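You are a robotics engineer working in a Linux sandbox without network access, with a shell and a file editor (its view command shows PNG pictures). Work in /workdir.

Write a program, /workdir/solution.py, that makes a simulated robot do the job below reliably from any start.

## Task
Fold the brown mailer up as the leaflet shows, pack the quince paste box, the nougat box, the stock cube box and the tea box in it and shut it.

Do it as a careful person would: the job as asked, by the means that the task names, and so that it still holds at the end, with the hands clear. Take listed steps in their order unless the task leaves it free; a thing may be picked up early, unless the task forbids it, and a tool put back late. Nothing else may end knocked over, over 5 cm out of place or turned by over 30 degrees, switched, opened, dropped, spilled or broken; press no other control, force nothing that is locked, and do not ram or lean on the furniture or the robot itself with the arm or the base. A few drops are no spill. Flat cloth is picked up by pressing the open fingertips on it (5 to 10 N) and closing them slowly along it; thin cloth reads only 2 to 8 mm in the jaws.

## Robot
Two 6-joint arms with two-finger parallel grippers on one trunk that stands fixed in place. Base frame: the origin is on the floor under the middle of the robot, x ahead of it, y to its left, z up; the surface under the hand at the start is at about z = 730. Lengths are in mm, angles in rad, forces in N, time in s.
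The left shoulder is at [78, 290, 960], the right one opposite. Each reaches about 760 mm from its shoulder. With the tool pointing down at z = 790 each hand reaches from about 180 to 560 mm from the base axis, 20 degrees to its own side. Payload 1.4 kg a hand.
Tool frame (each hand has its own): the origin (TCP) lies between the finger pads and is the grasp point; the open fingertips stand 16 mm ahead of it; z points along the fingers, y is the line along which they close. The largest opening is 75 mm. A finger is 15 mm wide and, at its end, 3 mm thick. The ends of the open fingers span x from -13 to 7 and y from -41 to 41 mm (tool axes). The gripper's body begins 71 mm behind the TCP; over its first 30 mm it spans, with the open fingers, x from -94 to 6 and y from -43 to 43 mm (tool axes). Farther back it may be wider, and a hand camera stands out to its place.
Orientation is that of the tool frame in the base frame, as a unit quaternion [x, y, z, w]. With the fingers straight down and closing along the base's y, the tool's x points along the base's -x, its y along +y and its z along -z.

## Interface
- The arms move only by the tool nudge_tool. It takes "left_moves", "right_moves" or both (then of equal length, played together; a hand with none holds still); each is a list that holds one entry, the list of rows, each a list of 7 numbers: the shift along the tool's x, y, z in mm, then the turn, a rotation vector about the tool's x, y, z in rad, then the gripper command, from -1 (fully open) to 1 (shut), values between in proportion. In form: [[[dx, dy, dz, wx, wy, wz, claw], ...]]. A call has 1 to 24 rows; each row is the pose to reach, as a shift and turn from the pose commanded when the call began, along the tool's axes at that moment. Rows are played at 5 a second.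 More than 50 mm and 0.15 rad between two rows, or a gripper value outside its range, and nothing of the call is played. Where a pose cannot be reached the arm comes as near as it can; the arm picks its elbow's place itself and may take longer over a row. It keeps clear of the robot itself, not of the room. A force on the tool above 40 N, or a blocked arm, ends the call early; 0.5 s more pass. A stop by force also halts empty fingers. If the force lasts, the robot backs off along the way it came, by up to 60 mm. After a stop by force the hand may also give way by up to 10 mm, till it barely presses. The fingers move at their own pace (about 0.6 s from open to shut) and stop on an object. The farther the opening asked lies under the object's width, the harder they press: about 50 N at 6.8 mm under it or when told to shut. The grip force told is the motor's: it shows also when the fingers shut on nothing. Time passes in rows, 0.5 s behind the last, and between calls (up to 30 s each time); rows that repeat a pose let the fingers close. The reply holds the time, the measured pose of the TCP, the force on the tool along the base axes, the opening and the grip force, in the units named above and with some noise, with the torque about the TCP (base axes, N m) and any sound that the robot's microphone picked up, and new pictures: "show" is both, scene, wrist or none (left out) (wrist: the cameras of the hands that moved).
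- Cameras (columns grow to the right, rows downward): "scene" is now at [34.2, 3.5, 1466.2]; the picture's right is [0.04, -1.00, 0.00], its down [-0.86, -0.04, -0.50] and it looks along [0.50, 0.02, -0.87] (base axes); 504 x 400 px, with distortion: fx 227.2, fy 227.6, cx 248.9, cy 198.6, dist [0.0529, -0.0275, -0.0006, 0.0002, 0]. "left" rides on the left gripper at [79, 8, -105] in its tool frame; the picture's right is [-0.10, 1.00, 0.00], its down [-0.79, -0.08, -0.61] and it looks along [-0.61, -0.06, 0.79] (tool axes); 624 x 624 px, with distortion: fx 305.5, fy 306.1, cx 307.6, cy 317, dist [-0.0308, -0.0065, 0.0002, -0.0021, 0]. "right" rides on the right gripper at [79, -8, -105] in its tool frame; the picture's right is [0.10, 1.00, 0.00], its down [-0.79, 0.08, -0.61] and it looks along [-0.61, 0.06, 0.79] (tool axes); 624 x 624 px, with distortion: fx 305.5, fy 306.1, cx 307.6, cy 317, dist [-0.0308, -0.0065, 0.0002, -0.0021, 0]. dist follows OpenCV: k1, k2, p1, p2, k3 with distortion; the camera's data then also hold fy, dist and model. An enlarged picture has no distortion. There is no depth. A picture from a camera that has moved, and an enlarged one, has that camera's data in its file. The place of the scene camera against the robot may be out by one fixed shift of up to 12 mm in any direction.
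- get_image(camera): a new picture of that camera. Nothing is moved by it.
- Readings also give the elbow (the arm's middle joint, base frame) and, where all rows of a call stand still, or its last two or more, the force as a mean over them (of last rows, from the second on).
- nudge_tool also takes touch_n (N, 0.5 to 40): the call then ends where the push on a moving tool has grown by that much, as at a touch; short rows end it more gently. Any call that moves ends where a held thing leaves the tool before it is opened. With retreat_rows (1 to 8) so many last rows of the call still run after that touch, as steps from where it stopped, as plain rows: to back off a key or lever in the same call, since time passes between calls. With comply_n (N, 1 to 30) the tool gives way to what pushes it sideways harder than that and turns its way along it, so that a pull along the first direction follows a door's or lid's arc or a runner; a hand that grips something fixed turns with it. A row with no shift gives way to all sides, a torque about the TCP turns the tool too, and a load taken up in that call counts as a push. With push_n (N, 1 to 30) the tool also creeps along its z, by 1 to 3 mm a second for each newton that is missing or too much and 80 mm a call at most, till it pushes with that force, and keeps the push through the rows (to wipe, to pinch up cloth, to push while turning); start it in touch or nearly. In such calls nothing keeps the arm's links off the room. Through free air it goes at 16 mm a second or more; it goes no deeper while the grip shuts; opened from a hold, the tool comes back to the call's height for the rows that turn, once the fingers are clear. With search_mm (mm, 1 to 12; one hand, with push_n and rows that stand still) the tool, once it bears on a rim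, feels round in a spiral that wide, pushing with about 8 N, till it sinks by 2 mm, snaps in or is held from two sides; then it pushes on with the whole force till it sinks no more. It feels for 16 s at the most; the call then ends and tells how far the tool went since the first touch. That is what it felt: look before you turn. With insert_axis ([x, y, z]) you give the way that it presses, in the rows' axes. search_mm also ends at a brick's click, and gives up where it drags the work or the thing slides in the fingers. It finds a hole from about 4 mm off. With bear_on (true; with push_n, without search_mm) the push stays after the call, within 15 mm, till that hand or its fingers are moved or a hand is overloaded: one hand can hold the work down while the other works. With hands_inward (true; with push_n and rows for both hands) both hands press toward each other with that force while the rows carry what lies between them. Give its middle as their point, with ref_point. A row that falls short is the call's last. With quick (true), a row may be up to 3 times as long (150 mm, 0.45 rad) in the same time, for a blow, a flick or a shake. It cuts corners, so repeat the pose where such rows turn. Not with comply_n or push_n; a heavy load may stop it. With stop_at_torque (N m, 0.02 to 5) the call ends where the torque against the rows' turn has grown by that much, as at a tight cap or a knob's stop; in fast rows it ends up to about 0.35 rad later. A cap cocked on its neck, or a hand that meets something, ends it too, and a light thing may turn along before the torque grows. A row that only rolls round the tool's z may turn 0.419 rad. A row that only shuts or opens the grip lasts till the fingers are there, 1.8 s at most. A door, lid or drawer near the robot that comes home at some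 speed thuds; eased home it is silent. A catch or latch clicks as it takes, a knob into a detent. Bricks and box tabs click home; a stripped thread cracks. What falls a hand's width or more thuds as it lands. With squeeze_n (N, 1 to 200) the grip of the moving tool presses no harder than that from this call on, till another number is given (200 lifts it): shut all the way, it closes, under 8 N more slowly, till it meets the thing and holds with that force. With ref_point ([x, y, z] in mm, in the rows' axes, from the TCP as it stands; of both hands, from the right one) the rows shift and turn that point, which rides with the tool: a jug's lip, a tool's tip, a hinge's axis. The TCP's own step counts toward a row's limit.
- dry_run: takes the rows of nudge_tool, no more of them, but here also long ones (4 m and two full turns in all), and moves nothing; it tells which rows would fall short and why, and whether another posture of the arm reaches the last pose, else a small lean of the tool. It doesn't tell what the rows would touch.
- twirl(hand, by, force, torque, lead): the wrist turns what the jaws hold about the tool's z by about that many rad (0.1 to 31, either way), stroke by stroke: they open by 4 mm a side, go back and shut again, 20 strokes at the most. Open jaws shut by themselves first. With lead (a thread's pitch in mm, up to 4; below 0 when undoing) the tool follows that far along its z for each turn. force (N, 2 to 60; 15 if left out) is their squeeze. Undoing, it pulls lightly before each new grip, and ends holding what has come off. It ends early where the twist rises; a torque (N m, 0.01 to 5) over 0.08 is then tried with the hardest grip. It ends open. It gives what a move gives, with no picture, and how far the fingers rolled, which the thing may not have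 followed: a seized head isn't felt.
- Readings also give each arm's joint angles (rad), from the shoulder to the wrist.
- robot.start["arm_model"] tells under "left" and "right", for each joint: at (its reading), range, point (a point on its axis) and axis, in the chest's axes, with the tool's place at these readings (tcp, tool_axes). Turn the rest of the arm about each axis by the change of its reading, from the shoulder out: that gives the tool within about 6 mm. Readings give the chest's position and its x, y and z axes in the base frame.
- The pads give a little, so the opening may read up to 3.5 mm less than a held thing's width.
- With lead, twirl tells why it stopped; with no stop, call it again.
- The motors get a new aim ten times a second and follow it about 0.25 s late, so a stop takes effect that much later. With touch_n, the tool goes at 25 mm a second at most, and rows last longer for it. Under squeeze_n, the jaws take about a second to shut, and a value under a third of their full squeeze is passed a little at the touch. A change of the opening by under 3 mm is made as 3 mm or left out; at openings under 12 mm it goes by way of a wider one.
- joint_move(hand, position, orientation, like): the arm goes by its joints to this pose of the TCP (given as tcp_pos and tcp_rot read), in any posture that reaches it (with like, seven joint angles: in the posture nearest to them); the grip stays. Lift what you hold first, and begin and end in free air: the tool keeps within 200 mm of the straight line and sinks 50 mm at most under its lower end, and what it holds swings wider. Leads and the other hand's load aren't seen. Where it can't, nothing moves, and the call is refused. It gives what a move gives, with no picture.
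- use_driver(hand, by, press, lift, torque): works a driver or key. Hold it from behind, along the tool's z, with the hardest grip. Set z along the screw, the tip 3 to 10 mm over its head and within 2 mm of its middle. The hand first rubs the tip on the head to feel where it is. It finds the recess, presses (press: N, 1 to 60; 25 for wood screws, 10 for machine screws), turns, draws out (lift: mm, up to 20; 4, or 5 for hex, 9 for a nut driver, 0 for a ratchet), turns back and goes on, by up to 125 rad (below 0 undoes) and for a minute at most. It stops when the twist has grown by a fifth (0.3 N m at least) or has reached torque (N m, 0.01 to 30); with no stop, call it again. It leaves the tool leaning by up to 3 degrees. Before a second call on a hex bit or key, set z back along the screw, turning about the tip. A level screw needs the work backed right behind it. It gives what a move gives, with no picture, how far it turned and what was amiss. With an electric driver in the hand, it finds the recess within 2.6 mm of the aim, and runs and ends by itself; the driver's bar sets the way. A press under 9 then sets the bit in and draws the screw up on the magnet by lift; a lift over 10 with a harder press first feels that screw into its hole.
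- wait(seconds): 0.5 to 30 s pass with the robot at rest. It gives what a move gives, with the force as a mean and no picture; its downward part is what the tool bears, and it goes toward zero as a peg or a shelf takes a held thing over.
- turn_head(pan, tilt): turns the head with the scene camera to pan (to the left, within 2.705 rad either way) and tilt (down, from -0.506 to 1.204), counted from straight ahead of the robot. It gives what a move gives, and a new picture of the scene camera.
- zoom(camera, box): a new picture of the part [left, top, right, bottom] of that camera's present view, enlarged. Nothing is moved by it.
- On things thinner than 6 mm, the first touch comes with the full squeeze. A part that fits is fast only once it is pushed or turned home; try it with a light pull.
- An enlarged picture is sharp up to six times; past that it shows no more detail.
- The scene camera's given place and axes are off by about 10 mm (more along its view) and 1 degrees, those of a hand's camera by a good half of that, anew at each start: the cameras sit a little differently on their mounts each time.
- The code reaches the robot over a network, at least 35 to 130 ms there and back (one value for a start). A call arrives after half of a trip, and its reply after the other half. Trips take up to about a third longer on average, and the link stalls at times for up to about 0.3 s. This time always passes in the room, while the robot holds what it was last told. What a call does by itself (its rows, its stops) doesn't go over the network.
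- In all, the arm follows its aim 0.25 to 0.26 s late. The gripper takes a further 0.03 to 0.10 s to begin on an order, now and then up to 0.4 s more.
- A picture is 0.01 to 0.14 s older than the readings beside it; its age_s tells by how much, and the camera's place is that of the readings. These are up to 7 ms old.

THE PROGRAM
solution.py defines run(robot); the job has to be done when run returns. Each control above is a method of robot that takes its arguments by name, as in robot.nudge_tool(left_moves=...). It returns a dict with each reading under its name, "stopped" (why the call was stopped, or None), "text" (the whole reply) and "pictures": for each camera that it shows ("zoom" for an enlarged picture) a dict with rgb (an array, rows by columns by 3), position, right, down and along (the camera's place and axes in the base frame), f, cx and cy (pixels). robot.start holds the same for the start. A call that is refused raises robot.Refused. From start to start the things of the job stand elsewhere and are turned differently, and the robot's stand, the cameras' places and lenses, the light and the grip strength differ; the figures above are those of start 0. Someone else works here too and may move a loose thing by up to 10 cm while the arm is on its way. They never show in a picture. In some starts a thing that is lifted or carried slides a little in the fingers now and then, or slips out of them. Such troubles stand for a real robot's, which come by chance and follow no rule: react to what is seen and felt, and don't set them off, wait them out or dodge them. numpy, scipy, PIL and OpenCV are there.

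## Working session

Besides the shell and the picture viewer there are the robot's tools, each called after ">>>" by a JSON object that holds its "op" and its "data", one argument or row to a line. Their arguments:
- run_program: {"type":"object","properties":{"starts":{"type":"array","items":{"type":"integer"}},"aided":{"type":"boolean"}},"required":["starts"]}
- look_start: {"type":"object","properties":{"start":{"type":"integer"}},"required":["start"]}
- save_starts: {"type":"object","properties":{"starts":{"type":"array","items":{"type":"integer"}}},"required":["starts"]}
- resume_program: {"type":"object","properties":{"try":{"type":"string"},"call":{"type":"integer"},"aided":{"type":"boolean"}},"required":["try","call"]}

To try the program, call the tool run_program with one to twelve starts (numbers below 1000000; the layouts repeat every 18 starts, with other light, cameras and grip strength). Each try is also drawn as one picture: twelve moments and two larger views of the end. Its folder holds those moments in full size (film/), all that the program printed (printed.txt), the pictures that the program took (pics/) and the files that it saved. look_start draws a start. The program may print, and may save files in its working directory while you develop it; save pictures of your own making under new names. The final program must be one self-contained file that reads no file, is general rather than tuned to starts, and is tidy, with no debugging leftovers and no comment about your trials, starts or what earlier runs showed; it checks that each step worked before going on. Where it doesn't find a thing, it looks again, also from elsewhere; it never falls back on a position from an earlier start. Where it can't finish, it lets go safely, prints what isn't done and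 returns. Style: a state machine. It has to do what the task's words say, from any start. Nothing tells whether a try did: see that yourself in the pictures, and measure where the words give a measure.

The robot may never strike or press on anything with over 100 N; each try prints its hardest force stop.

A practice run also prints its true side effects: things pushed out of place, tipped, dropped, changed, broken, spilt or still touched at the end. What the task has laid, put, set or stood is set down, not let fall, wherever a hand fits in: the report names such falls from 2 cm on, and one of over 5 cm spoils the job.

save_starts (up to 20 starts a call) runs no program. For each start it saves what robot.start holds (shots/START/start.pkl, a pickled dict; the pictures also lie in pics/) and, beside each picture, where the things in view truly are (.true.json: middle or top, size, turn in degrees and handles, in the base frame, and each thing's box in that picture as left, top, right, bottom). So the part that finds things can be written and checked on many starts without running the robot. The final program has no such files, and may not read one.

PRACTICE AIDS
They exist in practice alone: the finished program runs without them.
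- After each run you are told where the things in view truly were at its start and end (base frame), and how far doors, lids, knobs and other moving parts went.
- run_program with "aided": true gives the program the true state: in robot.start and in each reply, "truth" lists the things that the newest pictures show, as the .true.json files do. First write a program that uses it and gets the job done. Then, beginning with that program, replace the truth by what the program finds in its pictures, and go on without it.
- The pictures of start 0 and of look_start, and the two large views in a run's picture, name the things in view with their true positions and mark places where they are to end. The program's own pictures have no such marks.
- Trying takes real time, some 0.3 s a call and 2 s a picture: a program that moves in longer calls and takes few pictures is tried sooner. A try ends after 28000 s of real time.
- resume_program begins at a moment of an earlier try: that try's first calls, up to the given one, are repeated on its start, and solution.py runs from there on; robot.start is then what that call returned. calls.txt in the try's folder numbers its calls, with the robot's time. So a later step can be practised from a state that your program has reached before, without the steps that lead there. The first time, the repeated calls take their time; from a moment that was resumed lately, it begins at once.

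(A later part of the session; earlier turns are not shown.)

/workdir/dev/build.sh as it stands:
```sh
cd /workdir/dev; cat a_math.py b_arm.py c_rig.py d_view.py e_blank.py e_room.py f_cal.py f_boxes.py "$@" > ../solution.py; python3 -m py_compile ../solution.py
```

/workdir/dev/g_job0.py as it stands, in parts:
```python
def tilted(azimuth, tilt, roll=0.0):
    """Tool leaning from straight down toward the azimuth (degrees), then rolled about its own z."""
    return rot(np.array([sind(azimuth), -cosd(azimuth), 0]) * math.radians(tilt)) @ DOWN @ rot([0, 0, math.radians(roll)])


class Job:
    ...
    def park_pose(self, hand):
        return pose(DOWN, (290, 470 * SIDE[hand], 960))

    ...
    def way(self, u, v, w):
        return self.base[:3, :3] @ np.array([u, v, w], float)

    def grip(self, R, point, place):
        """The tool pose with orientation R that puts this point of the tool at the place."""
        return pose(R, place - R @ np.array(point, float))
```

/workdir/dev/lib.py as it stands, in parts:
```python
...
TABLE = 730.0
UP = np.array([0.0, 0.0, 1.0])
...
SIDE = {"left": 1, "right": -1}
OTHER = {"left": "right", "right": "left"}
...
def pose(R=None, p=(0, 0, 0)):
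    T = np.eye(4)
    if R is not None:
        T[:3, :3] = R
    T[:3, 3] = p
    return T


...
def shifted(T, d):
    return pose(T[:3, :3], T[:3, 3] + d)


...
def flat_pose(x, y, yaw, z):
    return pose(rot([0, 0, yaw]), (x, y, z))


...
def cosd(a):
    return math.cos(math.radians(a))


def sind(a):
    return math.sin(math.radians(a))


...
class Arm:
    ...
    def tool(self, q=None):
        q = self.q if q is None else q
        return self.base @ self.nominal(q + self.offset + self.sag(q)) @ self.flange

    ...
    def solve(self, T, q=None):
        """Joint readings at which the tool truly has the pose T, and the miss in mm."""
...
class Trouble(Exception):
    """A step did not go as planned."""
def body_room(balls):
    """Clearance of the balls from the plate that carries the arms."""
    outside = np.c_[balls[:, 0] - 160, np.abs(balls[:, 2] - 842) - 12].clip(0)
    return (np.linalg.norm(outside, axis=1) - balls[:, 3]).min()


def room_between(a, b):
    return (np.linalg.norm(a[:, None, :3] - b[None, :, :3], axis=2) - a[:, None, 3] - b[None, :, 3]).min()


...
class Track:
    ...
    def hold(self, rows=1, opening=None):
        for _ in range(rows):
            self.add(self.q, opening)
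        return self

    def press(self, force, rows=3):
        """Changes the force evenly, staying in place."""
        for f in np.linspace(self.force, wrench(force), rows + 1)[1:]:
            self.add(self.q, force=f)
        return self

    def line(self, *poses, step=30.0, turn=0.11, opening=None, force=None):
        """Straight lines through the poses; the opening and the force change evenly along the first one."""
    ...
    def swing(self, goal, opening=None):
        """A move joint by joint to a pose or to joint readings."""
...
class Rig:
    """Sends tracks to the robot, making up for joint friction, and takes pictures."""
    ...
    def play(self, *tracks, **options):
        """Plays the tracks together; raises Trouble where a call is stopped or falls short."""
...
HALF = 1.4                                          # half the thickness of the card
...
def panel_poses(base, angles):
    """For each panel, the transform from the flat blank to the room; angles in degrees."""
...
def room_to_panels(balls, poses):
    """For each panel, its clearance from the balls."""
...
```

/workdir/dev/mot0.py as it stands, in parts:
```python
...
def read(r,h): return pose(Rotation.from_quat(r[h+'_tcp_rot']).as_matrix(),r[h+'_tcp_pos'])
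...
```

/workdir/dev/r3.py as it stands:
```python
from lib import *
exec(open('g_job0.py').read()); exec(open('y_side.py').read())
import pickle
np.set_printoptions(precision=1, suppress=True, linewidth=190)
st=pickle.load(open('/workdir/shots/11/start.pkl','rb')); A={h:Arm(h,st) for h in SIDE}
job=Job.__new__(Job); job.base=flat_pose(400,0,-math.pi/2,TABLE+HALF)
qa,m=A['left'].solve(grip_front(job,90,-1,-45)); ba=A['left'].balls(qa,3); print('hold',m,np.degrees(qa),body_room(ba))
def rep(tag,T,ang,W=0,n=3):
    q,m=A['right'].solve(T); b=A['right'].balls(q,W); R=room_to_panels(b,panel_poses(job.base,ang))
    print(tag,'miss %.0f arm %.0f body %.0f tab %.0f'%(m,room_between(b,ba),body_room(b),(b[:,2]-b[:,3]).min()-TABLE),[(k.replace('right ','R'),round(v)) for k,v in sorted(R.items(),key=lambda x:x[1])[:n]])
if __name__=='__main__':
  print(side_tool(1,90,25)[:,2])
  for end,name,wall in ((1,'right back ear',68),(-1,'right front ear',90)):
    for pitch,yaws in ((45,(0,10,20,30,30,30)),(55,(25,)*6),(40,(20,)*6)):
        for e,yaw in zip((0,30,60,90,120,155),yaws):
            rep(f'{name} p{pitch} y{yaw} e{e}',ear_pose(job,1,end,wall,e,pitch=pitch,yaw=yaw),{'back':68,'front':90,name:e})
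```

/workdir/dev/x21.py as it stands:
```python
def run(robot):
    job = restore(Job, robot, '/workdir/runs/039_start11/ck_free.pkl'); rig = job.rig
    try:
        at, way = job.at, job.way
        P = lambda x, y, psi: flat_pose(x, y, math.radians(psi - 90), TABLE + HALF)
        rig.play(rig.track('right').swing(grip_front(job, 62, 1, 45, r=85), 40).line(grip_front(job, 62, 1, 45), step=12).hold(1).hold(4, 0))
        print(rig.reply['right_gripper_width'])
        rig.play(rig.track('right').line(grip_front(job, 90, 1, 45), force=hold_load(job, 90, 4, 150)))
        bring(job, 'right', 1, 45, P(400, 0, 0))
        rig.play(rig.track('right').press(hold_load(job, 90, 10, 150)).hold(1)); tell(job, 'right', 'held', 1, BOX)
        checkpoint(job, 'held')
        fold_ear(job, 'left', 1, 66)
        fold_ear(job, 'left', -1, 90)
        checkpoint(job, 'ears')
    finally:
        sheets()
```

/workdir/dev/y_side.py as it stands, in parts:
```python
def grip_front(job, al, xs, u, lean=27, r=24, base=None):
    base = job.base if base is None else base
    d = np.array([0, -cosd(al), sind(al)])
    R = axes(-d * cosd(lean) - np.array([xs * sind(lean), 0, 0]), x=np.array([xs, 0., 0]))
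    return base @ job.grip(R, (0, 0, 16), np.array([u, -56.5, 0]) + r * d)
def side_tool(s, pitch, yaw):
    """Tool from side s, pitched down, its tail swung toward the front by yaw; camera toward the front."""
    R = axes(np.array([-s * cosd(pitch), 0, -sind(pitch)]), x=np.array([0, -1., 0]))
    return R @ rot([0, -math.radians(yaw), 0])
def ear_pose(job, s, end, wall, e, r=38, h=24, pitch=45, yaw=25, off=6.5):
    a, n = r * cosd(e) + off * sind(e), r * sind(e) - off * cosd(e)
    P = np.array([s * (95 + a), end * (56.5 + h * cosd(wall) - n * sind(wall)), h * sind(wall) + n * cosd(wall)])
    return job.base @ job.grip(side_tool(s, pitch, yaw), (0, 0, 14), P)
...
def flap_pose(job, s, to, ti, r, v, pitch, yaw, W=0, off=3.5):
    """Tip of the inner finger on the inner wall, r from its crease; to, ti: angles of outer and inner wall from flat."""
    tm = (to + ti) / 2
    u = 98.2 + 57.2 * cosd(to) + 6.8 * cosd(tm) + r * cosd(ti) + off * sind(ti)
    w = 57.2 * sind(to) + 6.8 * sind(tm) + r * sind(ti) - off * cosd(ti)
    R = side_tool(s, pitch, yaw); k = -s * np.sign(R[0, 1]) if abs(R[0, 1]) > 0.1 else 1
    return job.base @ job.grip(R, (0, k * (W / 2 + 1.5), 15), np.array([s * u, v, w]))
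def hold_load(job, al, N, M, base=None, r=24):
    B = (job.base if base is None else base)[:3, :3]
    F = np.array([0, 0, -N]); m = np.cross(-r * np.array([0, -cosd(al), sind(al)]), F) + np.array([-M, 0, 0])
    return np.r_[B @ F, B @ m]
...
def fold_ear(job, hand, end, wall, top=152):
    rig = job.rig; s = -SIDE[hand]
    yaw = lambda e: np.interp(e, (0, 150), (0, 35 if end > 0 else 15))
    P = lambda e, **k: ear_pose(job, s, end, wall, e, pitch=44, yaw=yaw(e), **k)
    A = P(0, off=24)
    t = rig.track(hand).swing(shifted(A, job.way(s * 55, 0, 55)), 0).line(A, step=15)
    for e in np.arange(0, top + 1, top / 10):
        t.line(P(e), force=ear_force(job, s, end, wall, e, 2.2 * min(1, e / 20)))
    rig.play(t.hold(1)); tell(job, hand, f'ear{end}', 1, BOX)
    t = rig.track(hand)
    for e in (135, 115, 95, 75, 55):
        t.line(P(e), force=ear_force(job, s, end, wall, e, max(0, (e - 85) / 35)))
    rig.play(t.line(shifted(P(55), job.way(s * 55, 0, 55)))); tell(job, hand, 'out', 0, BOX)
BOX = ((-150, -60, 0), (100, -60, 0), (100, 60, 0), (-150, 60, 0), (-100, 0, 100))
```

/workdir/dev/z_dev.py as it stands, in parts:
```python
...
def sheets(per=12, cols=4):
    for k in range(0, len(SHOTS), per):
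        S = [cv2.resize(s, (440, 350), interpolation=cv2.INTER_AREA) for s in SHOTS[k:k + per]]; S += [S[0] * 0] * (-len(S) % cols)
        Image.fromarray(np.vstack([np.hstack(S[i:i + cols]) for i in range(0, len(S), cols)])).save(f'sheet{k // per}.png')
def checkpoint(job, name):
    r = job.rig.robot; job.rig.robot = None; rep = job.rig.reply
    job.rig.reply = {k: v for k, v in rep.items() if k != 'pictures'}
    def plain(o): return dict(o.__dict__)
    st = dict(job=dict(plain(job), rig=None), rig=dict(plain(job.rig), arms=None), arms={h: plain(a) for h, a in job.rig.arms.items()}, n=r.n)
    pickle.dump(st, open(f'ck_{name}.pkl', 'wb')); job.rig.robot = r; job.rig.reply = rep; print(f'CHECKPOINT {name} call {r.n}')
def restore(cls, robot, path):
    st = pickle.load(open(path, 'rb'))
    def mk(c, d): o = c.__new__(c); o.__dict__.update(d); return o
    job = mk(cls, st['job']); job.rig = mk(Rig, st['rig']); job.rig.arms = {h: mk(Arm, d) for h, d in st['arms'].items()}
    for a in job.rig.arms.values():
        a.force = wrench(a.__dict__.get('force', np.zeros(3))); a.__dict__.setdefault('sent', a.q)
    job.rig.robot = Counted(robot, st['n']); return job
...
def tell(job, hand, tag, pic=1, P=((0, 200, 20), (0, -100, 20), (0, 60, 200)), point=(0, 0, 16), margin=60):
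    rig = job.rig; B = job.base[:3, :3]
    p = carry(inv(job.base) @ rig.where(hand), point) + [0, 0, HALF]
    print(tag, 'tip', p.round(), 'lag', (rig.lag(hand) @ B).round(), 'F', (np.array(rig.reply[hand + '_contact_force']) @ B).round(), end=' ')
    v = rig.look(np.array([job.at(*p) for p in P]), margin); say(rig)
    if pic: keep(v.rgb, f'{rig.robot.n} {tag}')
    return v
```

View /workdir/runs/040_start11/sheet0.png

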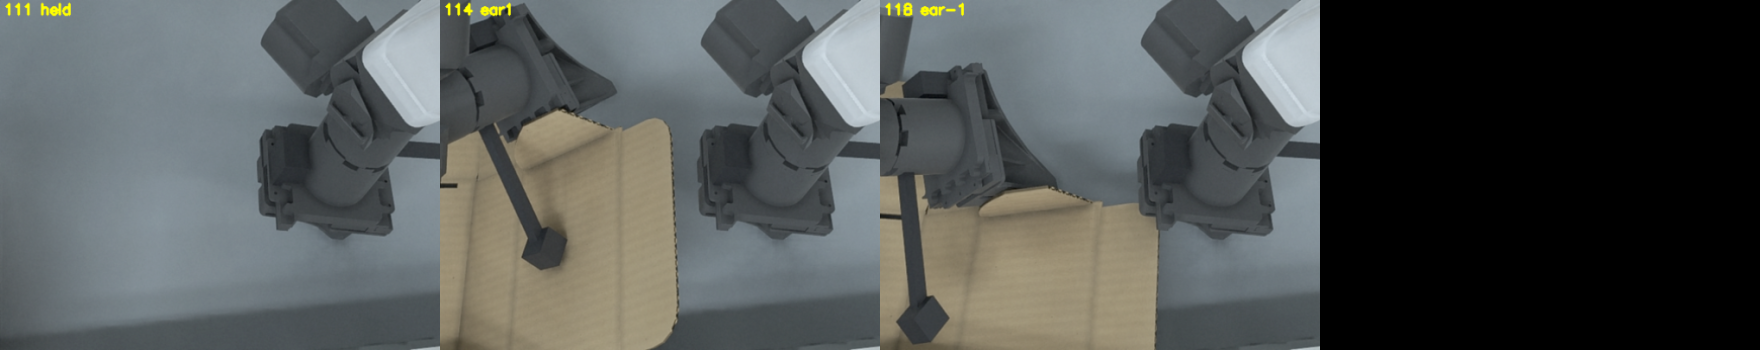

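```bash
cd /workdir/dev; cat >> g_job0.py <<'E'

    def room(self, arm, q, opening):
        """Clearance of an arm at these joints from all that is known to stand about."""
        balls, other = arm.balls(q, opening), self.rig.arms[OTHER[arm.hand]]
        return min(body_room(balls), (balls[:, 2] - balls[:, 3]).min() - TABLE - 10,
                   room_between(balls, other.balls(other.q, other.opening)) - 10,
                   *room_to_panels(balls, panel_poses(self.base, self.angles)).values())

    def reach(self, hand, goal, opening):
        """A track through free air to the pose."""
        arm = self.rig.arms[hand]
        end, miss = arm.solve(goal)
        if miss > 3:
            raise Trouble(f"the {hand} hand cannot reach {goal[:3, 3].round()}")
        wide = max(opening, arm.opening)
        ends = [(q, self.room(arm, q, wide)) for q in (arm.q, end)]

        def lack(path):
            worst = 0.0
            for a, b in zip(path, path[1:]):
                for q in np.linspace(a, b, 2 + int(np.abs(b - a).max() / 0.09))[1:]:
                    need = min(25, *[room - 3 + 25 * np.abs(q - at).max() for at, room in ends])
                    worst = max(worst, need - self.room(arm, q, wide))
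                    if worst > best[0]:
                        return worst
            return worst

        def ways_off(q):
            T = arm.tool(q)
            steps = [UP * h + np.array([0, arm.side * y, 0]) - T[:3, 2] * back for h, y, back in
                     ((0, 0, 70), (90, 0, 0), (40, 90, 30), (170, 40, 0), (60, 190, 0))]
            return [[]] + [[arm.solve(shifted(T, d), q)[0]] for d in steps]

        aside = [[]] + [[arm.solve(pose(tilted(0, 25), (x, arm.side * y, z)))[0]] for x, y, z in ((300, 330, 930), (330, 180, 1020))]
        paths = [[arm.q, *a, *m, *b, end] for a in ways_off(arm.q) for m in aside for b in ways_off(end)]
        best = (np.inf, None)
        for path in sorted(paths, key=lambda p: (np.abs(np.diff(p, axis=0)) * (2, 2, 2, 1, 1, 0.5)).max(1).sum() + 0.05 * len(p)):
            best = min(best, (lack(path), path), key=lambda found: found[0])
            if best[0] == 0:
                break
        if best[0] > 15:
            raise Trouble(f"the {hand} hand finds no free way to {goal[:3, 3].round()}")
        track = self.rig.track(hand)
        for q in best[1][1:]:
            track.swing(q, opening)
        return track
E
cat > r5.py <<'E'
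exec(open('r3.py').read().split("qa,m=")[0])
import time
job.rig=Rig.__new__(Rig); job.rig.arms=A
for h in SIDE: A[h].q=A[h].solve(job.park_pose(h))[0]
job.angles={'front':62,'back':66}
for x,y,psi in ((400,110,-40),(400,60,-40),(400,0,-40),(400,60,-33)):
    job.base=flat_pose(x,y,math.radians(psi-90),TABLE+HALF)
    for al,r in ((62,85),(62,24),(90,24)):
        q=A['right'].solve(grip_front(job,al,1,45,r=r))[0]; R=room_to_panels(A['right'].balls(q,40),panel_poses(job.base,dict(job.angles,front=al)))
        print(x,y,psi,al,r,[(k,round(v)) for k,v in sorted(R.items(),key=lambda x:x[1])[:4]],round(body_room(A['right'].balls(q,40))))
    t0=time.time(); t=job.reach('right',grip_front(job,62,1,45,r=85),40); print(len(t.rows),time.time()-t0,min(job.room(A['right'],q,75) for q,_,_ in t.rows))
E
python3 r5.py
```

```text
400 110 -40 62 85 [('front', 37), ('right front ear', 63), ('base', 92), ('right outer', 106)] 27
400 110 -40 62 24 [('front', 8), ('base', 33), ('right front ear', 40), ('right outer', 63)] 42
400 110 -40 90 24 [('front', 11), ('base', 29), ('right front ear', 41), ('right outer', 61)] 77
21 0.18182015419006348 27.179089326392564
400 60 -40 62 85 [('front', 36), ('right front ear', 62), ('base', 90), ('right outer', 105)] 26
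400 60 -40 62 24 [('front', 9), ('base', 32), ('right front ear', 39), ('right outer', 62)] 42
400 60 -40 90 24 [('front', 11), ('base', 28), ('right front ear', 40), ('right outer', 60)] 77
20 0.17330694198608398 26.43319950552928
400 0 -40 62 85 [('front', 35), ('right front ear', 61), ('base', 89), ('right outer', 104)] 26
400 0 -40 62 24 [('front', 9), ('base', 31), ('right front ear', 38), ('right outer', 61)] 42
400 0 -40 90 24 [('front', 11), ('base', 27), ('right front ear', 40), ('right outer', 59)] 77
18 0.17744207382202148 25.71765168000612
400 60 -33 62 85 [('front', 36), ('right front ear', 62), ('base', 90), ('right outer', 105)] 33
400 60 -33 62 24 [('front', 8), ('base', 32), ('right front ear', 39), ('right outer', 61)] 52
400 60 -33 90 24 [('front', 11), ('base', 28), ('right front ear', 40), ('right outer', 59)] 91
19 0.16986489295959473 32.83702115769973
```

```bash
cd /workdir/dev; python3 - <<'E'
s=open('x21.py').read()
s=s.replace("        rig.play(rig.track('right').swing(grip_front(job, 62, 1, 45, r=85), 40)","        job.angles = {'front': 62, 'back': 66}\n        rig.play(job.reach('right', grip_front(job, 62, 1, 45, r=85), 40)")
s=s.replace("        print(rig.reply['right_gripper_width'])","        assert rig.reply['right_gripper_width'] > 1; job.angles['front'] = 90")
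open('x21.py','w').write(s)
s=open('y_side.py').read()
s=s.replace("rig.track(hand).swing(shifted(A, job.way(s * 55, 0, 55)), 0)","job.reach(hand, shifted(A, job.way(s * 55, 0, 55)), 0)")
s=s.replace("tell(job, hand, 'out', 0, BOX)","tell(job, hand, 'out', 0, BOX)\n    job.angles[hand + (' back ear' if end > 0 else ' front ear')] = 76")
open('y_side.py','w').write(s)
E
sh build.sh g_job0.py z_dev.py y_roll.py y_side.py x21.py
```

```text
(no output)
```

>>> {"op": "resume_program", "data": {
  "try": "039_start11",
  "call": 105,
  "aided": true
}}

```text
start 11: the program ran to its end; ended at 263 s after 15 calls; force stops 0; side effects: ob box front is still touched; picture: runs/041_start11/film.png
truly, at the start (base frame, mm): brown mailer middle [392.0, 9.0, 731.0], turned -80.0 degrees; quince paste box middle [584.0, 423.0, 739.0], turned 153.0 degrees; brown mailer inside top [396.0, 10.0, 733.0], turned -80.0 degrees; nougat box middle [426.0, -305.0, 739.0], turned -129.0 degrees; stock cube box middle [591.0, 259.0, 739.0], turned -99.0 degrees; tea box middle [580.0, -180.0, 739.0], turned -139.0 degrees; brown mailer left inner wall middle [360.0, 197.0, 731.0], turned to 0.0 degrees (shut 90.0, open 0.0); brown mailer left wall top middle [365.0, 166.0, 731.0], turned to 0.0 degrees (shut 90.0, open 0.0); brown mailer left outer wall middle [370.0, 135.0, 731.0], turned to -0.0 degrees (shut 90.0, open 0.0); brown mailer left front ear middle [289.0, 113.0, 731.0], turned to -0.0 degrees (shut 90.0, open 0.0); brown mailer left back ear middle [454.0, 142.0, 731.0], turned to 0.0 degrees (shut 90.0, open 0.0); brown mailer right front ear middle [330.0, -123.0, 731.0], turned to -0.0 degrees (shut 90.0, open 0.0); brown mailer front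 wall middle [309.0, -5.0, 731.0], turned to 0.0 degrees (shut 90.0, open 0.0); brown mailer right outer wall middle [414.0, -116.0, 731.0], turned to -0.0 degrees (shut 90.0, open 0.0); brown mailer left lid wing middle [541.0, 145.0, 731.0], turned to 0.0 degrees (shut 90.0, open 0.0); brown mailer right wall top middle [419.0, -147.0, 731.0], turned to 0.0 degrees (shut 90.0, open 0.0)
truly, at the end (base frame, mm): brown mailer middle [401.0, 3.0, 731.0], turned -89.0 degrees; quince paste box middle [462.0, 429.0, 739.0], turned -180.0 degrees; brown mailer inside top [405.0, 3.0, 733.0], turned -89.0 degrees; stock cube box middle [323.0, 429.0, 739.0], turned 180.0 degrees; brown mailer front wall middle [344.0, 3.0, 760.0], turned to 89.2 degrees (shut 90.0, open 0.0); brown mailer right front ear middle [345.0, -117.0, 759.0], turned to 0.0 degrees (shut 90.0, open 0.0); brown mailer left inner wall middle [399.0, 193.0, 732.0], turned to -0.0 degrees (shut 90.0, open 0.0); brown mailer left wall top middle [400.0, 162.0, 732.0], turned to -0.0 degrees (shut 90.0, open 0.0); brown mailer right outer wall middle [402.0, -124.0, 732.0], turned to 0.2 degrees (shut 90.0, open 0.0); brown mailer left front ear middle [368.0, 99.0, 759.0], turned to 87.3 degrees (shut 90.0, open 0.0); brown mailer left outer wall middle [400.0, 130.0, 732.0], turned to 0.4 degrees (shut 90.0, open 0.0); brown mailer left back ear middle [449.0, 104.0, 767.0], turned to 77.0 degrees (shut 90.0, open 0.0); brown mailer right wall top middle [403.0, -156.0, 732.0], turned to 0.0 degrees (shut 90.0, open 0.0); brown mailer back wall middle [472.0, 4.0, 757.0], turned to 60.9 degrees (shut 90.0, open 0.0); brown mailer right back ear middle [472.0, -116.0, 755.0], turned to 0.3 degrees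 (shut 90.0, open 0.0); brown mailer right inner wall middle [403.0, -187.0, 732.0], turned to -0.0 degrees (shut 90.0, open 0.0)
truly, parts that move: brown mailer left inner wall turns from 90 (shut) to 0 (open) degrees: 0 at the start, 0 to 0 on the way, -0 at the end; brown mailer left wall top turns from 90 (shut) to 0 (open) degrees: 0 at the start, 0 to 0 on the way, -0 at the end; brown mailer left outer wall turns from 90 (shut) to 0 (open) degrees: -0 at the start, -0 to 0.8 on the way, 0.4 at the end; brown mailer left front ear turns from 90 (shut) to 0 (open) degrees: -0 at the start, -0 to 166.9 on the way, 87.3 at the end; brown mailer left back ear turns from 90 (shut) to 0 (open) degrees: 0 at the start, 0 to 149.4 on the way, 77 at the end; brown mailer right front ear turns from 90 (shut) to 0 (open) degrees: -0 at the start, -0 to -0 on the way, 0 at the end; brown mailer front wall turns from 90 (shut) to 0 (open) degrees: 0 at the start, 0 to 90.8 on the way, 89.2 at the end; brown mailer right outer wall turns from 90 (shut) to 0 (open) degrees: -0 at the start, -0 to 0.3 on the way, 0.2 at the end
held tip [ 45. -56.  26.] lag [-0.  0.  0.] F [-0. -1. 11.] [111]  [401.0, 4.0, 731.0] -90.0 0 back=66 front=89
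CHECKPOINT held call 111
ear1 tip [-64.  50.  35.] lag [-1.  4.  3.] F [-1.  0.  1.] [114]  [401.0, 4.0, 731.0] -89.0 0 back=61 front=89 Lbe=149
out tip [-174.   43.   88.] lag [1. 1. 0.] F [ 0. -0. -2.] [116]  [401.0, 4.0, 731.0] -89.0 0 front=89 Lbe=77
ear-1 tip [-65. -34.  23.] lag [-1. -1. -1.] F [-1.  2. -2.] [118]  [401.0, 3.0, 731.0] -89.0 0 back=61 front=89 Lbe=77 Lfe=167
out tip [-177.  -28.   79.] lag [-2.  1. -0.] F [ 1. -0. -2.] [120]  [401.0, 3.0, 731.0] -89.0 0 back=61 front=89 Lbe=77 Lfe=87
CHECKPOINT ears call 120
```

View /workdir/runs/041_start11/sheet0.png

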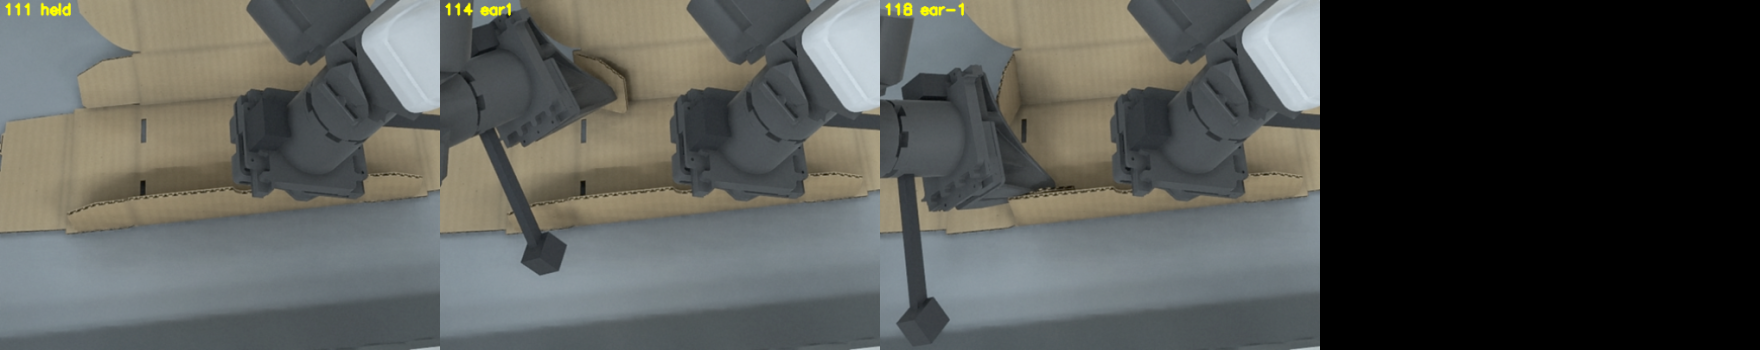

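```bash
cd /workdir/dev; cat >> y_side.py <<'E'
def flap_force(job, s, ti, f):
    return f * job.way(-s * sind(ti), 0, cosd(ti))
def straddle(job, s, w, v=-5, u=95.5, yaw=27):
    return job.base @ job.grip(side_tool(s, 90, yaw), (0, 0, 16), np.array([s * u, v, w]))
def raise_side(job, hand, xs, ug):
    rig = job.rig; s = -SIDE[hand]; holder = OTHER[hand]
    P = lambda to, ti, r=40, W=0: flap_pose(job, s, to, ti, r, -12, np.clip(ti - 40, 35, 90), np.interp(ti, (0, 120), (10, 27)), W)
    A = shifted(P(0, 0), UP * 12)
    rig.play(job.reach(hand, shifted(A, job.way(s * 45, 0, 30)), 0).line(shifted(A, job.way(s * 40, 0, 0)), step=15),
             rig.track(holder).line(grip_front(job, 90, xs, ug, base=shifted(job.base, UP * 32)), force=np.zeros(6), step=10))
    rig.play(rig.track(hand).line(A, step=12).hold(1)); tell(job, hand, 'under', 1, BOX)
    rig.play(rig.track(hand).line(P(20, 26), step=8), rig.track(holder).line(grip_front(job, 91, xs, ug), step=8).press(hold_load(job, 90, 13, 160)).hold(1)); tell(job, hand, 'down', 0, BOX)
    for goal in (50, 70, 90):
        t = rig.track(hand)
        for to in np.arange(goal - 20, goal + 1, 5): t.line(P(to, to + 20), force=flap_force(job, s, to + 20, 1.9))
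        rig.play(t.hold(1)); tell(job, hand, f'outer{goal}', goal != 70, BOX)
    for ti, W in ((125, 0), (140, 10), (160, 40), (180, 75), (200, 75), (220, 75)):
        rig.play(rig.track(hand).line(P(90, ti, 40, W), opening=W, step=8, force=flap_force(job, s, ti, 4.5)).hold(1)); tell(job, hand, f'inner{ti}', ti in (140, 180, 220), BOX)
E
cat > x22.py <<'E'
def run(robot):
    job = restore(Job, robot, '/workdir/runs/041_start11/ck_ears.pkl'); rig = job.rig
    try:
        raise_side(job, 'left', 1, 45); s = -1
        checkpoint(job, 'over')
        for W, w in ((55, 20), (35, 15), (20, 14), (12, 14), (6, 14)):
            rig.play(rig.track('left').line(straddle(job, s, w, -12), opening=W, force=(0, 0, -2 * (W > 30)), step=4).hold(2)); tell(job, 'left', f'W{W}', W != 55, BOX); print(rig.reply['left_gripper_width'], rig.reply['left_finger_force'])
        checkpoint(job, 'squeezed')
    finally:
        sheets()
E
sh build.sh g_job0.py z_dev.py y_roll.py y_side.py x22.py
```

```text
(no output)
```

>>> {"op": "resume_program", "data": {
  "try": "041_start11",
  "call": 120,
  "aided": true
}}

```text
start 11: the program ran to its end; ended at 290 s after 33 calls; force stops 0; side effects: ob box front is still touched; ob box left side is still touched; ob box left inner is still touched; picture: runs/042_start11/film.png
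truly, at the start (base frame, mm): brown mailer middle [392.0, 9.0, 731.0], turned -80.0 degrees; quince paste box middle [584.0, 423.0, 739.0], turned 153.0 degrees; brown mailer inside top [396.0, 10.0, 733.0], turned -80.0 degrees; nougat box middle [426.0, -305.0, 739.0], turned -129.0 degrees; stock cube box middle [591.0, 259.0, 739.0], turned -99.0 degrees; tea box middle [580.0, -180.0, 739.0], turned -139.0 degrees; brown mailer left inner wall middle [360.0, 197.0, 731.0], turned to 0.0 degrees (shut 90.0, open 0.0); brown mailer left wall top middle [365.0, 166.0, 731.0], turned to 0.0 degrees (shut 90.0, open 0.0); brown mailer left outer wall middle [370.0, 135.0, 731.0], turned to -0.0 degrees (shut 90.0, open 0.0); brown mailer left front ear middle [289.0, 113.0, 731.0], turned to -0.0 degrees (shut 90.0, open 0.0); brown mailer left back ear middle [454.0, 142.0, 731.0], turned to 0.0 degrees (shut 90.0, open 0.0); brown mailer right front ear middle [330.0, -123.0, 731.0], turned to -0.0 degrees (shut 90.0, open 0.0); brown mailer front wall middle [309.0, -5.0, 731.0], turned to 0.0 degrees (shut 90.0, open 0.0); brown mailer right outer wall middle [414.0, -116.0, 731.0], turned to -0.0 degrees (shut 90.0, open 0.0); brown mailer left lid wing middle [541.0, 145.0, 731.0], turned to 0.0 degrees (shut 90.0, open 0.0); brown mailer right wall top middle [419.0, -147.0, 731.0], turned to 0.0 degrees (shut 90.0, open 0.0)
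truly, at the end (base frame, mm): brown mailer middle [397.0, 0.0, 731.0], turned -90.0 degrees; quince paste box middle [462.0, 429.0, 739.0], turned -180.0 degrees; brown mailer inside top [401.0, 0.0, 733.0], turned -90.0 degrees; stock cube box middle [323.0, 429.0, 739.0], turned 180.0 degrees; brown mailer left inner wall middle [397.0, 74.0, 778.0], turned to 111.2 degrees (shut 90.0, open 0.0); brown mailer left outer wall middle [397.0, 98.0, 760.0], turned to 89.7 degrees (shut 90.0, open 0.0); brown mailer left front ear middle [366.0, 95.0, 758.0], turned to 89.5 degrees (shut 90.0, open 0.0); brown mailer left wall top middle [397.0, 97.0, 792.0], turned to 16.3 degrees (shut 90.0, open 0.0); brown mailer front wall middle [341.0, 0.0, 760.0], turned to 91.0 degrees (shut 90.0, open 0.0); brown mailer left back ear middle [444.0, 95.0, 767.0], turned to 89.6 degrees (shut 90.0, open 0.0); brown mailer right front ear middle [341.0, -120.0, 759.0], turned to 0.0 degrees (shut 90.0, open 0.0); brown mailer right outer wall middle [397.0, -127.0, 732.0], turned to 0.2 degrees (shut 90.0, open 0.0); brown mailer back wall middle [467.0, 0.0, 757.0], turned to 62.2 degrees (shut 90.0, open 0.0); brown mailer right wall top middle [397.0, -159.0, 732.0], turned to 0.0 degrees (shut 90.0, open 0.0); brown mailer left lid wing middle [506.0, 108.0, 832.0], turned to 0.6 degrees (shut 90.0, open 0.0); brown mailer right back ear middle [466.0, -120.0, 756.0], turned to 0.3 degrees (shut 90.0, open 0.0)
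truly, parts that move: brown mailer left inner wall turns from 90 (shut) to 0 (open) degrees: 0 at the start, 0 to 111.2 on the way, 111.2 at the end; brown mailer left wall top turns from 90 (shut) to 0 (open) degrees: 0 at the start, 0 to 58.9 on the way, 16.3 at the end; brown mailer left outer wall turns from 90 (shut) to 0 (open) degrees: -0 at the start, -0 to 90.5 on the way, 89.7 at the end; brown mailer left front ear turns from 90 (shut) to 0 (open) degrees: -0 at the start, -0 to 166.9 on the way, 89.5 at the end; brown mailer left back ear turns from 90 (shut) to 0 (open) degrees: 0 at the start, 0 to 149.4 on the way, 89.6 at the end; brown mailer right front ear turns from 90 (shut) to 0 (open) degrees: -0 at the start, -0 to -0 on the way, 0 at the end; brown mailer front wall turns from 90 (shut) to 0 (open) degrees: 0 at the start, 0 to 91 on the way, 91 at the end; brown mailer right outer wall turns from 90 (shut) to 0 (open) degrees: -0 at the start, -0 to 0.3 on the way, 0.2 at the end
  2. -2.] [123]  [397.0, -3.0, 747.0] -90.0 14 back=61 front=76 Lbe=77 Lfe=87 Louter=2
down tip [-199.  -11.   32.] lag [-3.  1. -4.] F [-2.  2. -2.] [125]  [397.0, 0.0, 731.0] -90.0 0 back=62 front=91 Lbe=77 Lfe=87 Linner=8 Louter=14 Ltop=9
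outer50 tip [-155.  -14.   88.] lag [ 1. -2.  2.] F [-1.  2. -1.] [127]  [397.0, -1.0, 731.0] -90.0 0 back=62 front=91 Lbe=77 Lfe=88 Linner=7 Louter=52 Ltop=8
outer70 tip [-120.  -14.  101.] lag [ 3. -2.  1.] F [-1. -0. -1.] [129]  [397.0, -1.0, 731.0] -90.0 0 front=91 Lbe=81 Lfe=89 Linner=6 Louter=74 Ltop=7
outer90 tip [-86. -12. 103.] lag [ 1. -1. -0.] F [-3. -3.  1.] [131]  [397.0, -1.0, 731.0] -90.0 0 front=91 Lbe=91 Lfe=90 Linner=10 Louter=90 Ltop=11
inner125 tip [-68. -14.  97.] lag [ 9. -2. -1.] F [-3. -1.  0.] [133]  [397.0, -1.0, 731.0] -90.0 0 front=91 Lbe=94 Lfe=90 Linner=13 Louter=90 Ltop=31
inner140 tip [-64. -14.  90.] lag [ 9. -2. -2.] F [-4. -2.  2.] [135]  [397.0, -1.0, 731.0] -90.0 0 back=62 front=91 Lbe=96 Lfe=90 Linner=13 Louter=90 Ltop=45
inner160 tip [-73. -13.  78.] lag [ 6. -2. -2.] F [1. 0. 4.] [137]  [397.0, -1.0, 731.0] -90.0 0 back=62 front=91 Lbe=98 Lfe=90 Linner=16 Louter=90 Ltop=59
inner180 tip [-89. -14.  63.] lag [ 3. -3. -3.] F [1. 1. 4.] [139]  [397.0, -1.0, 731.0] -90.0 0 front=91 Lbe=92 Lfe=89 Linner=45 Louter=87 Ltop=52
inner200 tip [-94. -15.  48.] lag [-1. -3. -3.] F [2. 1. 4.] [141]  [397.0, -1.0, 731.0] -90.0 0 back=61 front=91 Lbe=90 Lfe=89 Linner=80 Louter=88 Ltop=38
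inner220 tip [-96. -14.  42.] lag [ 2. -2.  4.] F [ 2. -2. 10.] [143]  [397.0, -1.0, 731.0] -90.0 0 back=62 front=91 Lbe=90 Lfe=90 Linner=93 Louter=89 Ltop=31
CHECKPOINT over call 143
W55 tip [-77.  -6.  27.] lag [17.  6.  5.] F [0. 1. 2.] [145]  [397.0, -1.0, 731.0] -90.0 0 back=62 front=91 Lbe=90 Lfe=90 Linner=94 Louter=89 Ltop=28
54.8 1.0
W35 tip [-78.  -6.  24.] lag [17.  5.  8.] F [ 5. -1.  7.] [147]  [397.0, 0.0, 731.0] -90.0 0 back=62 front=91 Lbe=90 Lfe=90 Linner=110 Louter=90 Ltop=18
47.3 53.3
W20 tip [-78.  -6.  25.] lag [17.  6.  9.] F [ 4. -0.  3.] [149]  [397.0, 0.0, 731.0] -90.0 0 back=62 front=91 Lbe=90 Lfe=90 Linner=111 Louter=90 Ltop=16
47.3 52.9
W12 tip [-78.  -6.  25.] lag [16.  6.  9.] F [ 4. -1.  4.] [151]  [397.0, 0.0, 731.0] -90.0 0 back=62 front=91 Lbe=90 Lfe=90 Linner=111 Louter=90 Ltop=16
47.1 52.6
W6 tip [-78.  -6.  25.] lag [16.  6.  9.] F [ 4. -1.  3.] [153]  [397.0, 0.0, 731.0] -90.0 0 back=62 front=91 Lbe=90 Lfe=90 Linner=111 Louter=90 Ltop=16
47.1 52.8
CHECKPOINT squeezed call 153
```

View /workdir/runs/042_start11/sheet0.png

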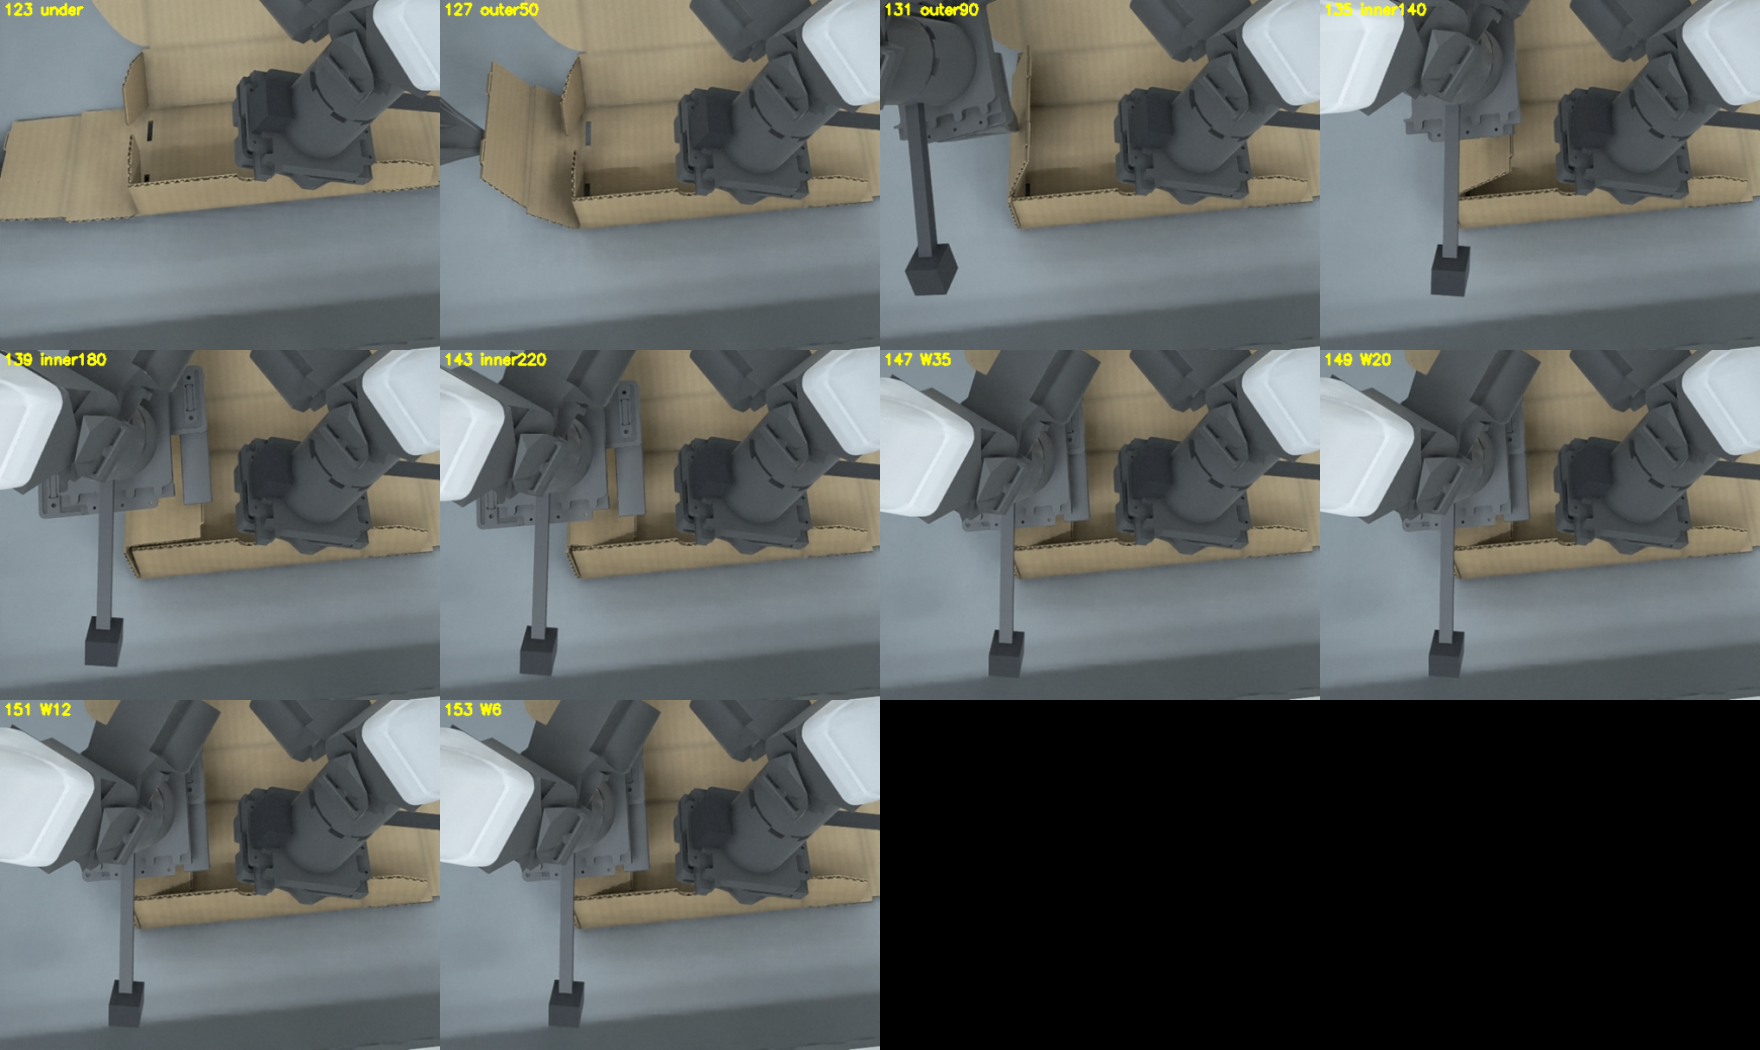

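```bash
cd /workdir/dev; cat > r6.py <<'E'
exec(open('r3.py').read().split("if __name__")[0])
job.base=flat_pose(400,110,math.radians(-130),TABLE+HALF)
qa,m=A['left'].solve(grip_front(job,90,1,0)); ba=A['left'].balls(qa,3)
for pitch,yaws in ((35,(0,-10,-15,-20,-25)),(30,(0,0,0,-10,-10)),(42,(0,-10,-20,-30,-35))):
    for e,yaw,wall in zip((0,-30,-60,-90,-115),yaws,(66,76,80,82,82)):
        rep(f'p{pitch} y{yaw} e{e}',ear_pose(job,1,1,wall,e,pitch=pitch,yaw=yaw,off=-6.5,h=28),{'back':wall,'front':90,'right back ear':e})
job.base=flat_pose(400,0,-math.pi/2,TABLE+HALF)
qa,m=A['left'].solve(grip_front(job,90,-1,-45)); ba=A['left'].balls(qa,3)
for pitch,yaws in ((40,(-10,-10,0)),(50,(-20,-10,0))):
    for e,yaw in zip((-58,-30,0),yaws):
        rep(f'p{pitch} y{yaw} e{e}',ear_pose(job,1,1,84,e,pitch=pitch,yaw=yaw,r=44),{'back':84,'front':90,'right back ear':e})
for pitch in (45,52):
    for e,yaw in ((90,25),(120,32),(150,40)):
        rep(f'p{pitch} y{yaw} e{e}',ear_pose(job,1,1,84,e,pitch=pitch,yaw=yaw),{'back':84,'front':90,'right back ear':e,'right front ear':85})
E
python3 r6.py
```

```text
hold 0.00017952630106345702 [ 36.7  29.9 118.3  13.8  68.5 -50.1] 136.23392018769633
p35 y0 e0 miss 0 arm 82 body 57 tab 32 [('Rback ear', -7), ('Rwing', 23), ('Router', 29)]
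p35 y-10 e-30 miss 0 arm 107 body 82 tab 26 [('Rback ear', -6), ('Rwing', 29), ('back', 30)]
p35 y-15 e-60 miss 0 arm 118 body 107 tab 24 [('Rback ear', -4), ('back', 31), ('Rwing', 36)]
p35 y-20 e-90 miss 0 arm 123 body 132 tab 20 [('Rback ear', -2), ('back', 33), ('lid', 39)]
p35 y-25 e-115 miss 0 arm 125 body 150 tab 15 [('Rback ear', -2), ('back', 32), ('lid', 36)]
p30 y0 e0 miss 0 arm 87 body 40 tab 31 [('Rback ear', -7), ('Rwing', 26), ('Router', 29)]
p30 y0 e-30 miss 0 arm 92 body 49 tab 26 [('Rback ear', -4), ('back', 30), ('Rwing', 30)]
p30 y0 e-60 miss 0 arm 91 body 66 tab 25 [('Rback ear', -2), ('back', 31), ('Rwing', 32)]
p30 y-10 e-90 miss 0 arm 104 body 113 tab 23 [('Rback ear', -2), ('back', 32), ('Rwing', 38)]
p30 y-10 e-115 miss 0 arm 93 body 123 tab 23 [('Rback ear', -2), ('back', 31), ('Rwing', 32)]
p42 y0 e0 miss 0 arm 74 body 65 tab 31 [('Rback ear', -6), ('Rwing', 17), ('Router', 29)]
p42 y-10 e-30 miss 0 arm 100 body 88 tab 27 [('Rback ear', -6), ('Rwing', 22), ('back', 29)]
p42 y-20 e-60 miss 0 arm 123 body 121 tab 25 [('Rback ear', -5), ('back', 31), ('Rwing', 36)]
p42 y-30 e-90 miss 0 arm 140 body 155 tab 15 [('Rback ear', -3), ('back', 33), ('lid', 39)]
p42 y-35 e-115 miss 0 arm 133 body 175 tab 9 [('Rback ear', -2), ('back', 32), ('lid', 37)]
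p40 y-10 e-58 miss 0 arm 190 body 225 tab 26 [('Rback ear', -4), ('back', 41), ('Rwing', 43)]
p40 y-10 e-30 miss 0 arm 191 body 230 tab 27 [('Rback ear', 0), ('Router', 38), ('back', 40)]
p40 y0 e0 miss 0 arm 185 body 211 tab 28 [('Rback ear', 3), ('Router', 27), ('Rtop', 32)]
p50 y-20 e-58 miss 34 arm 186 body 208 tab 13 [('Rback ear', -1), ('Rwing', 39), ('back', 43)]
p50 y-10 e-30 miss 0 arm 190 body 236 tab 27 [('Rback ear', 1), ('Rwing', 32), ('Router', 38)]
p50 y0 e0 miss 0 arm 178 body 211 tab 28 [('Rback ear', 3), ('Rwing', 18), ('Router', 27)]
p45 y25 e90 miss 0 arm 116 body 126 tab 31 [('Rback ear', -1), ('Rwing', 7), ('Rfront ear', 20)]
p45 y32 e120 miss 0 arm 93 body 122 tab 31 [('Rback ear', -2), ('Rwing', -1), ('Rfront ear', 16)]
p45 y40 e150 miss 0 arm 74 body 103 tab 31 [('Rback ear', -2), ('Rwing', 0), ('Rfront ear', 9)]
p52 y25 e90 miss 0 arm 106 body 125 tab 31 [('Rwing', -2), ('Rback ear', -1), ('Rfront ear', 20)]
p52 y32 e120 miss 0 arm 82 body 121 tab 31 [('Rwing', -3), ('Rback ear', -2), ('Rfront ear', 17)]
p52 y40 e150 miss 0 arm 64 body 114 tab 31 [('Rback ear', -2), ('Rwing', -1), ('Rfront ear', 12)]
```

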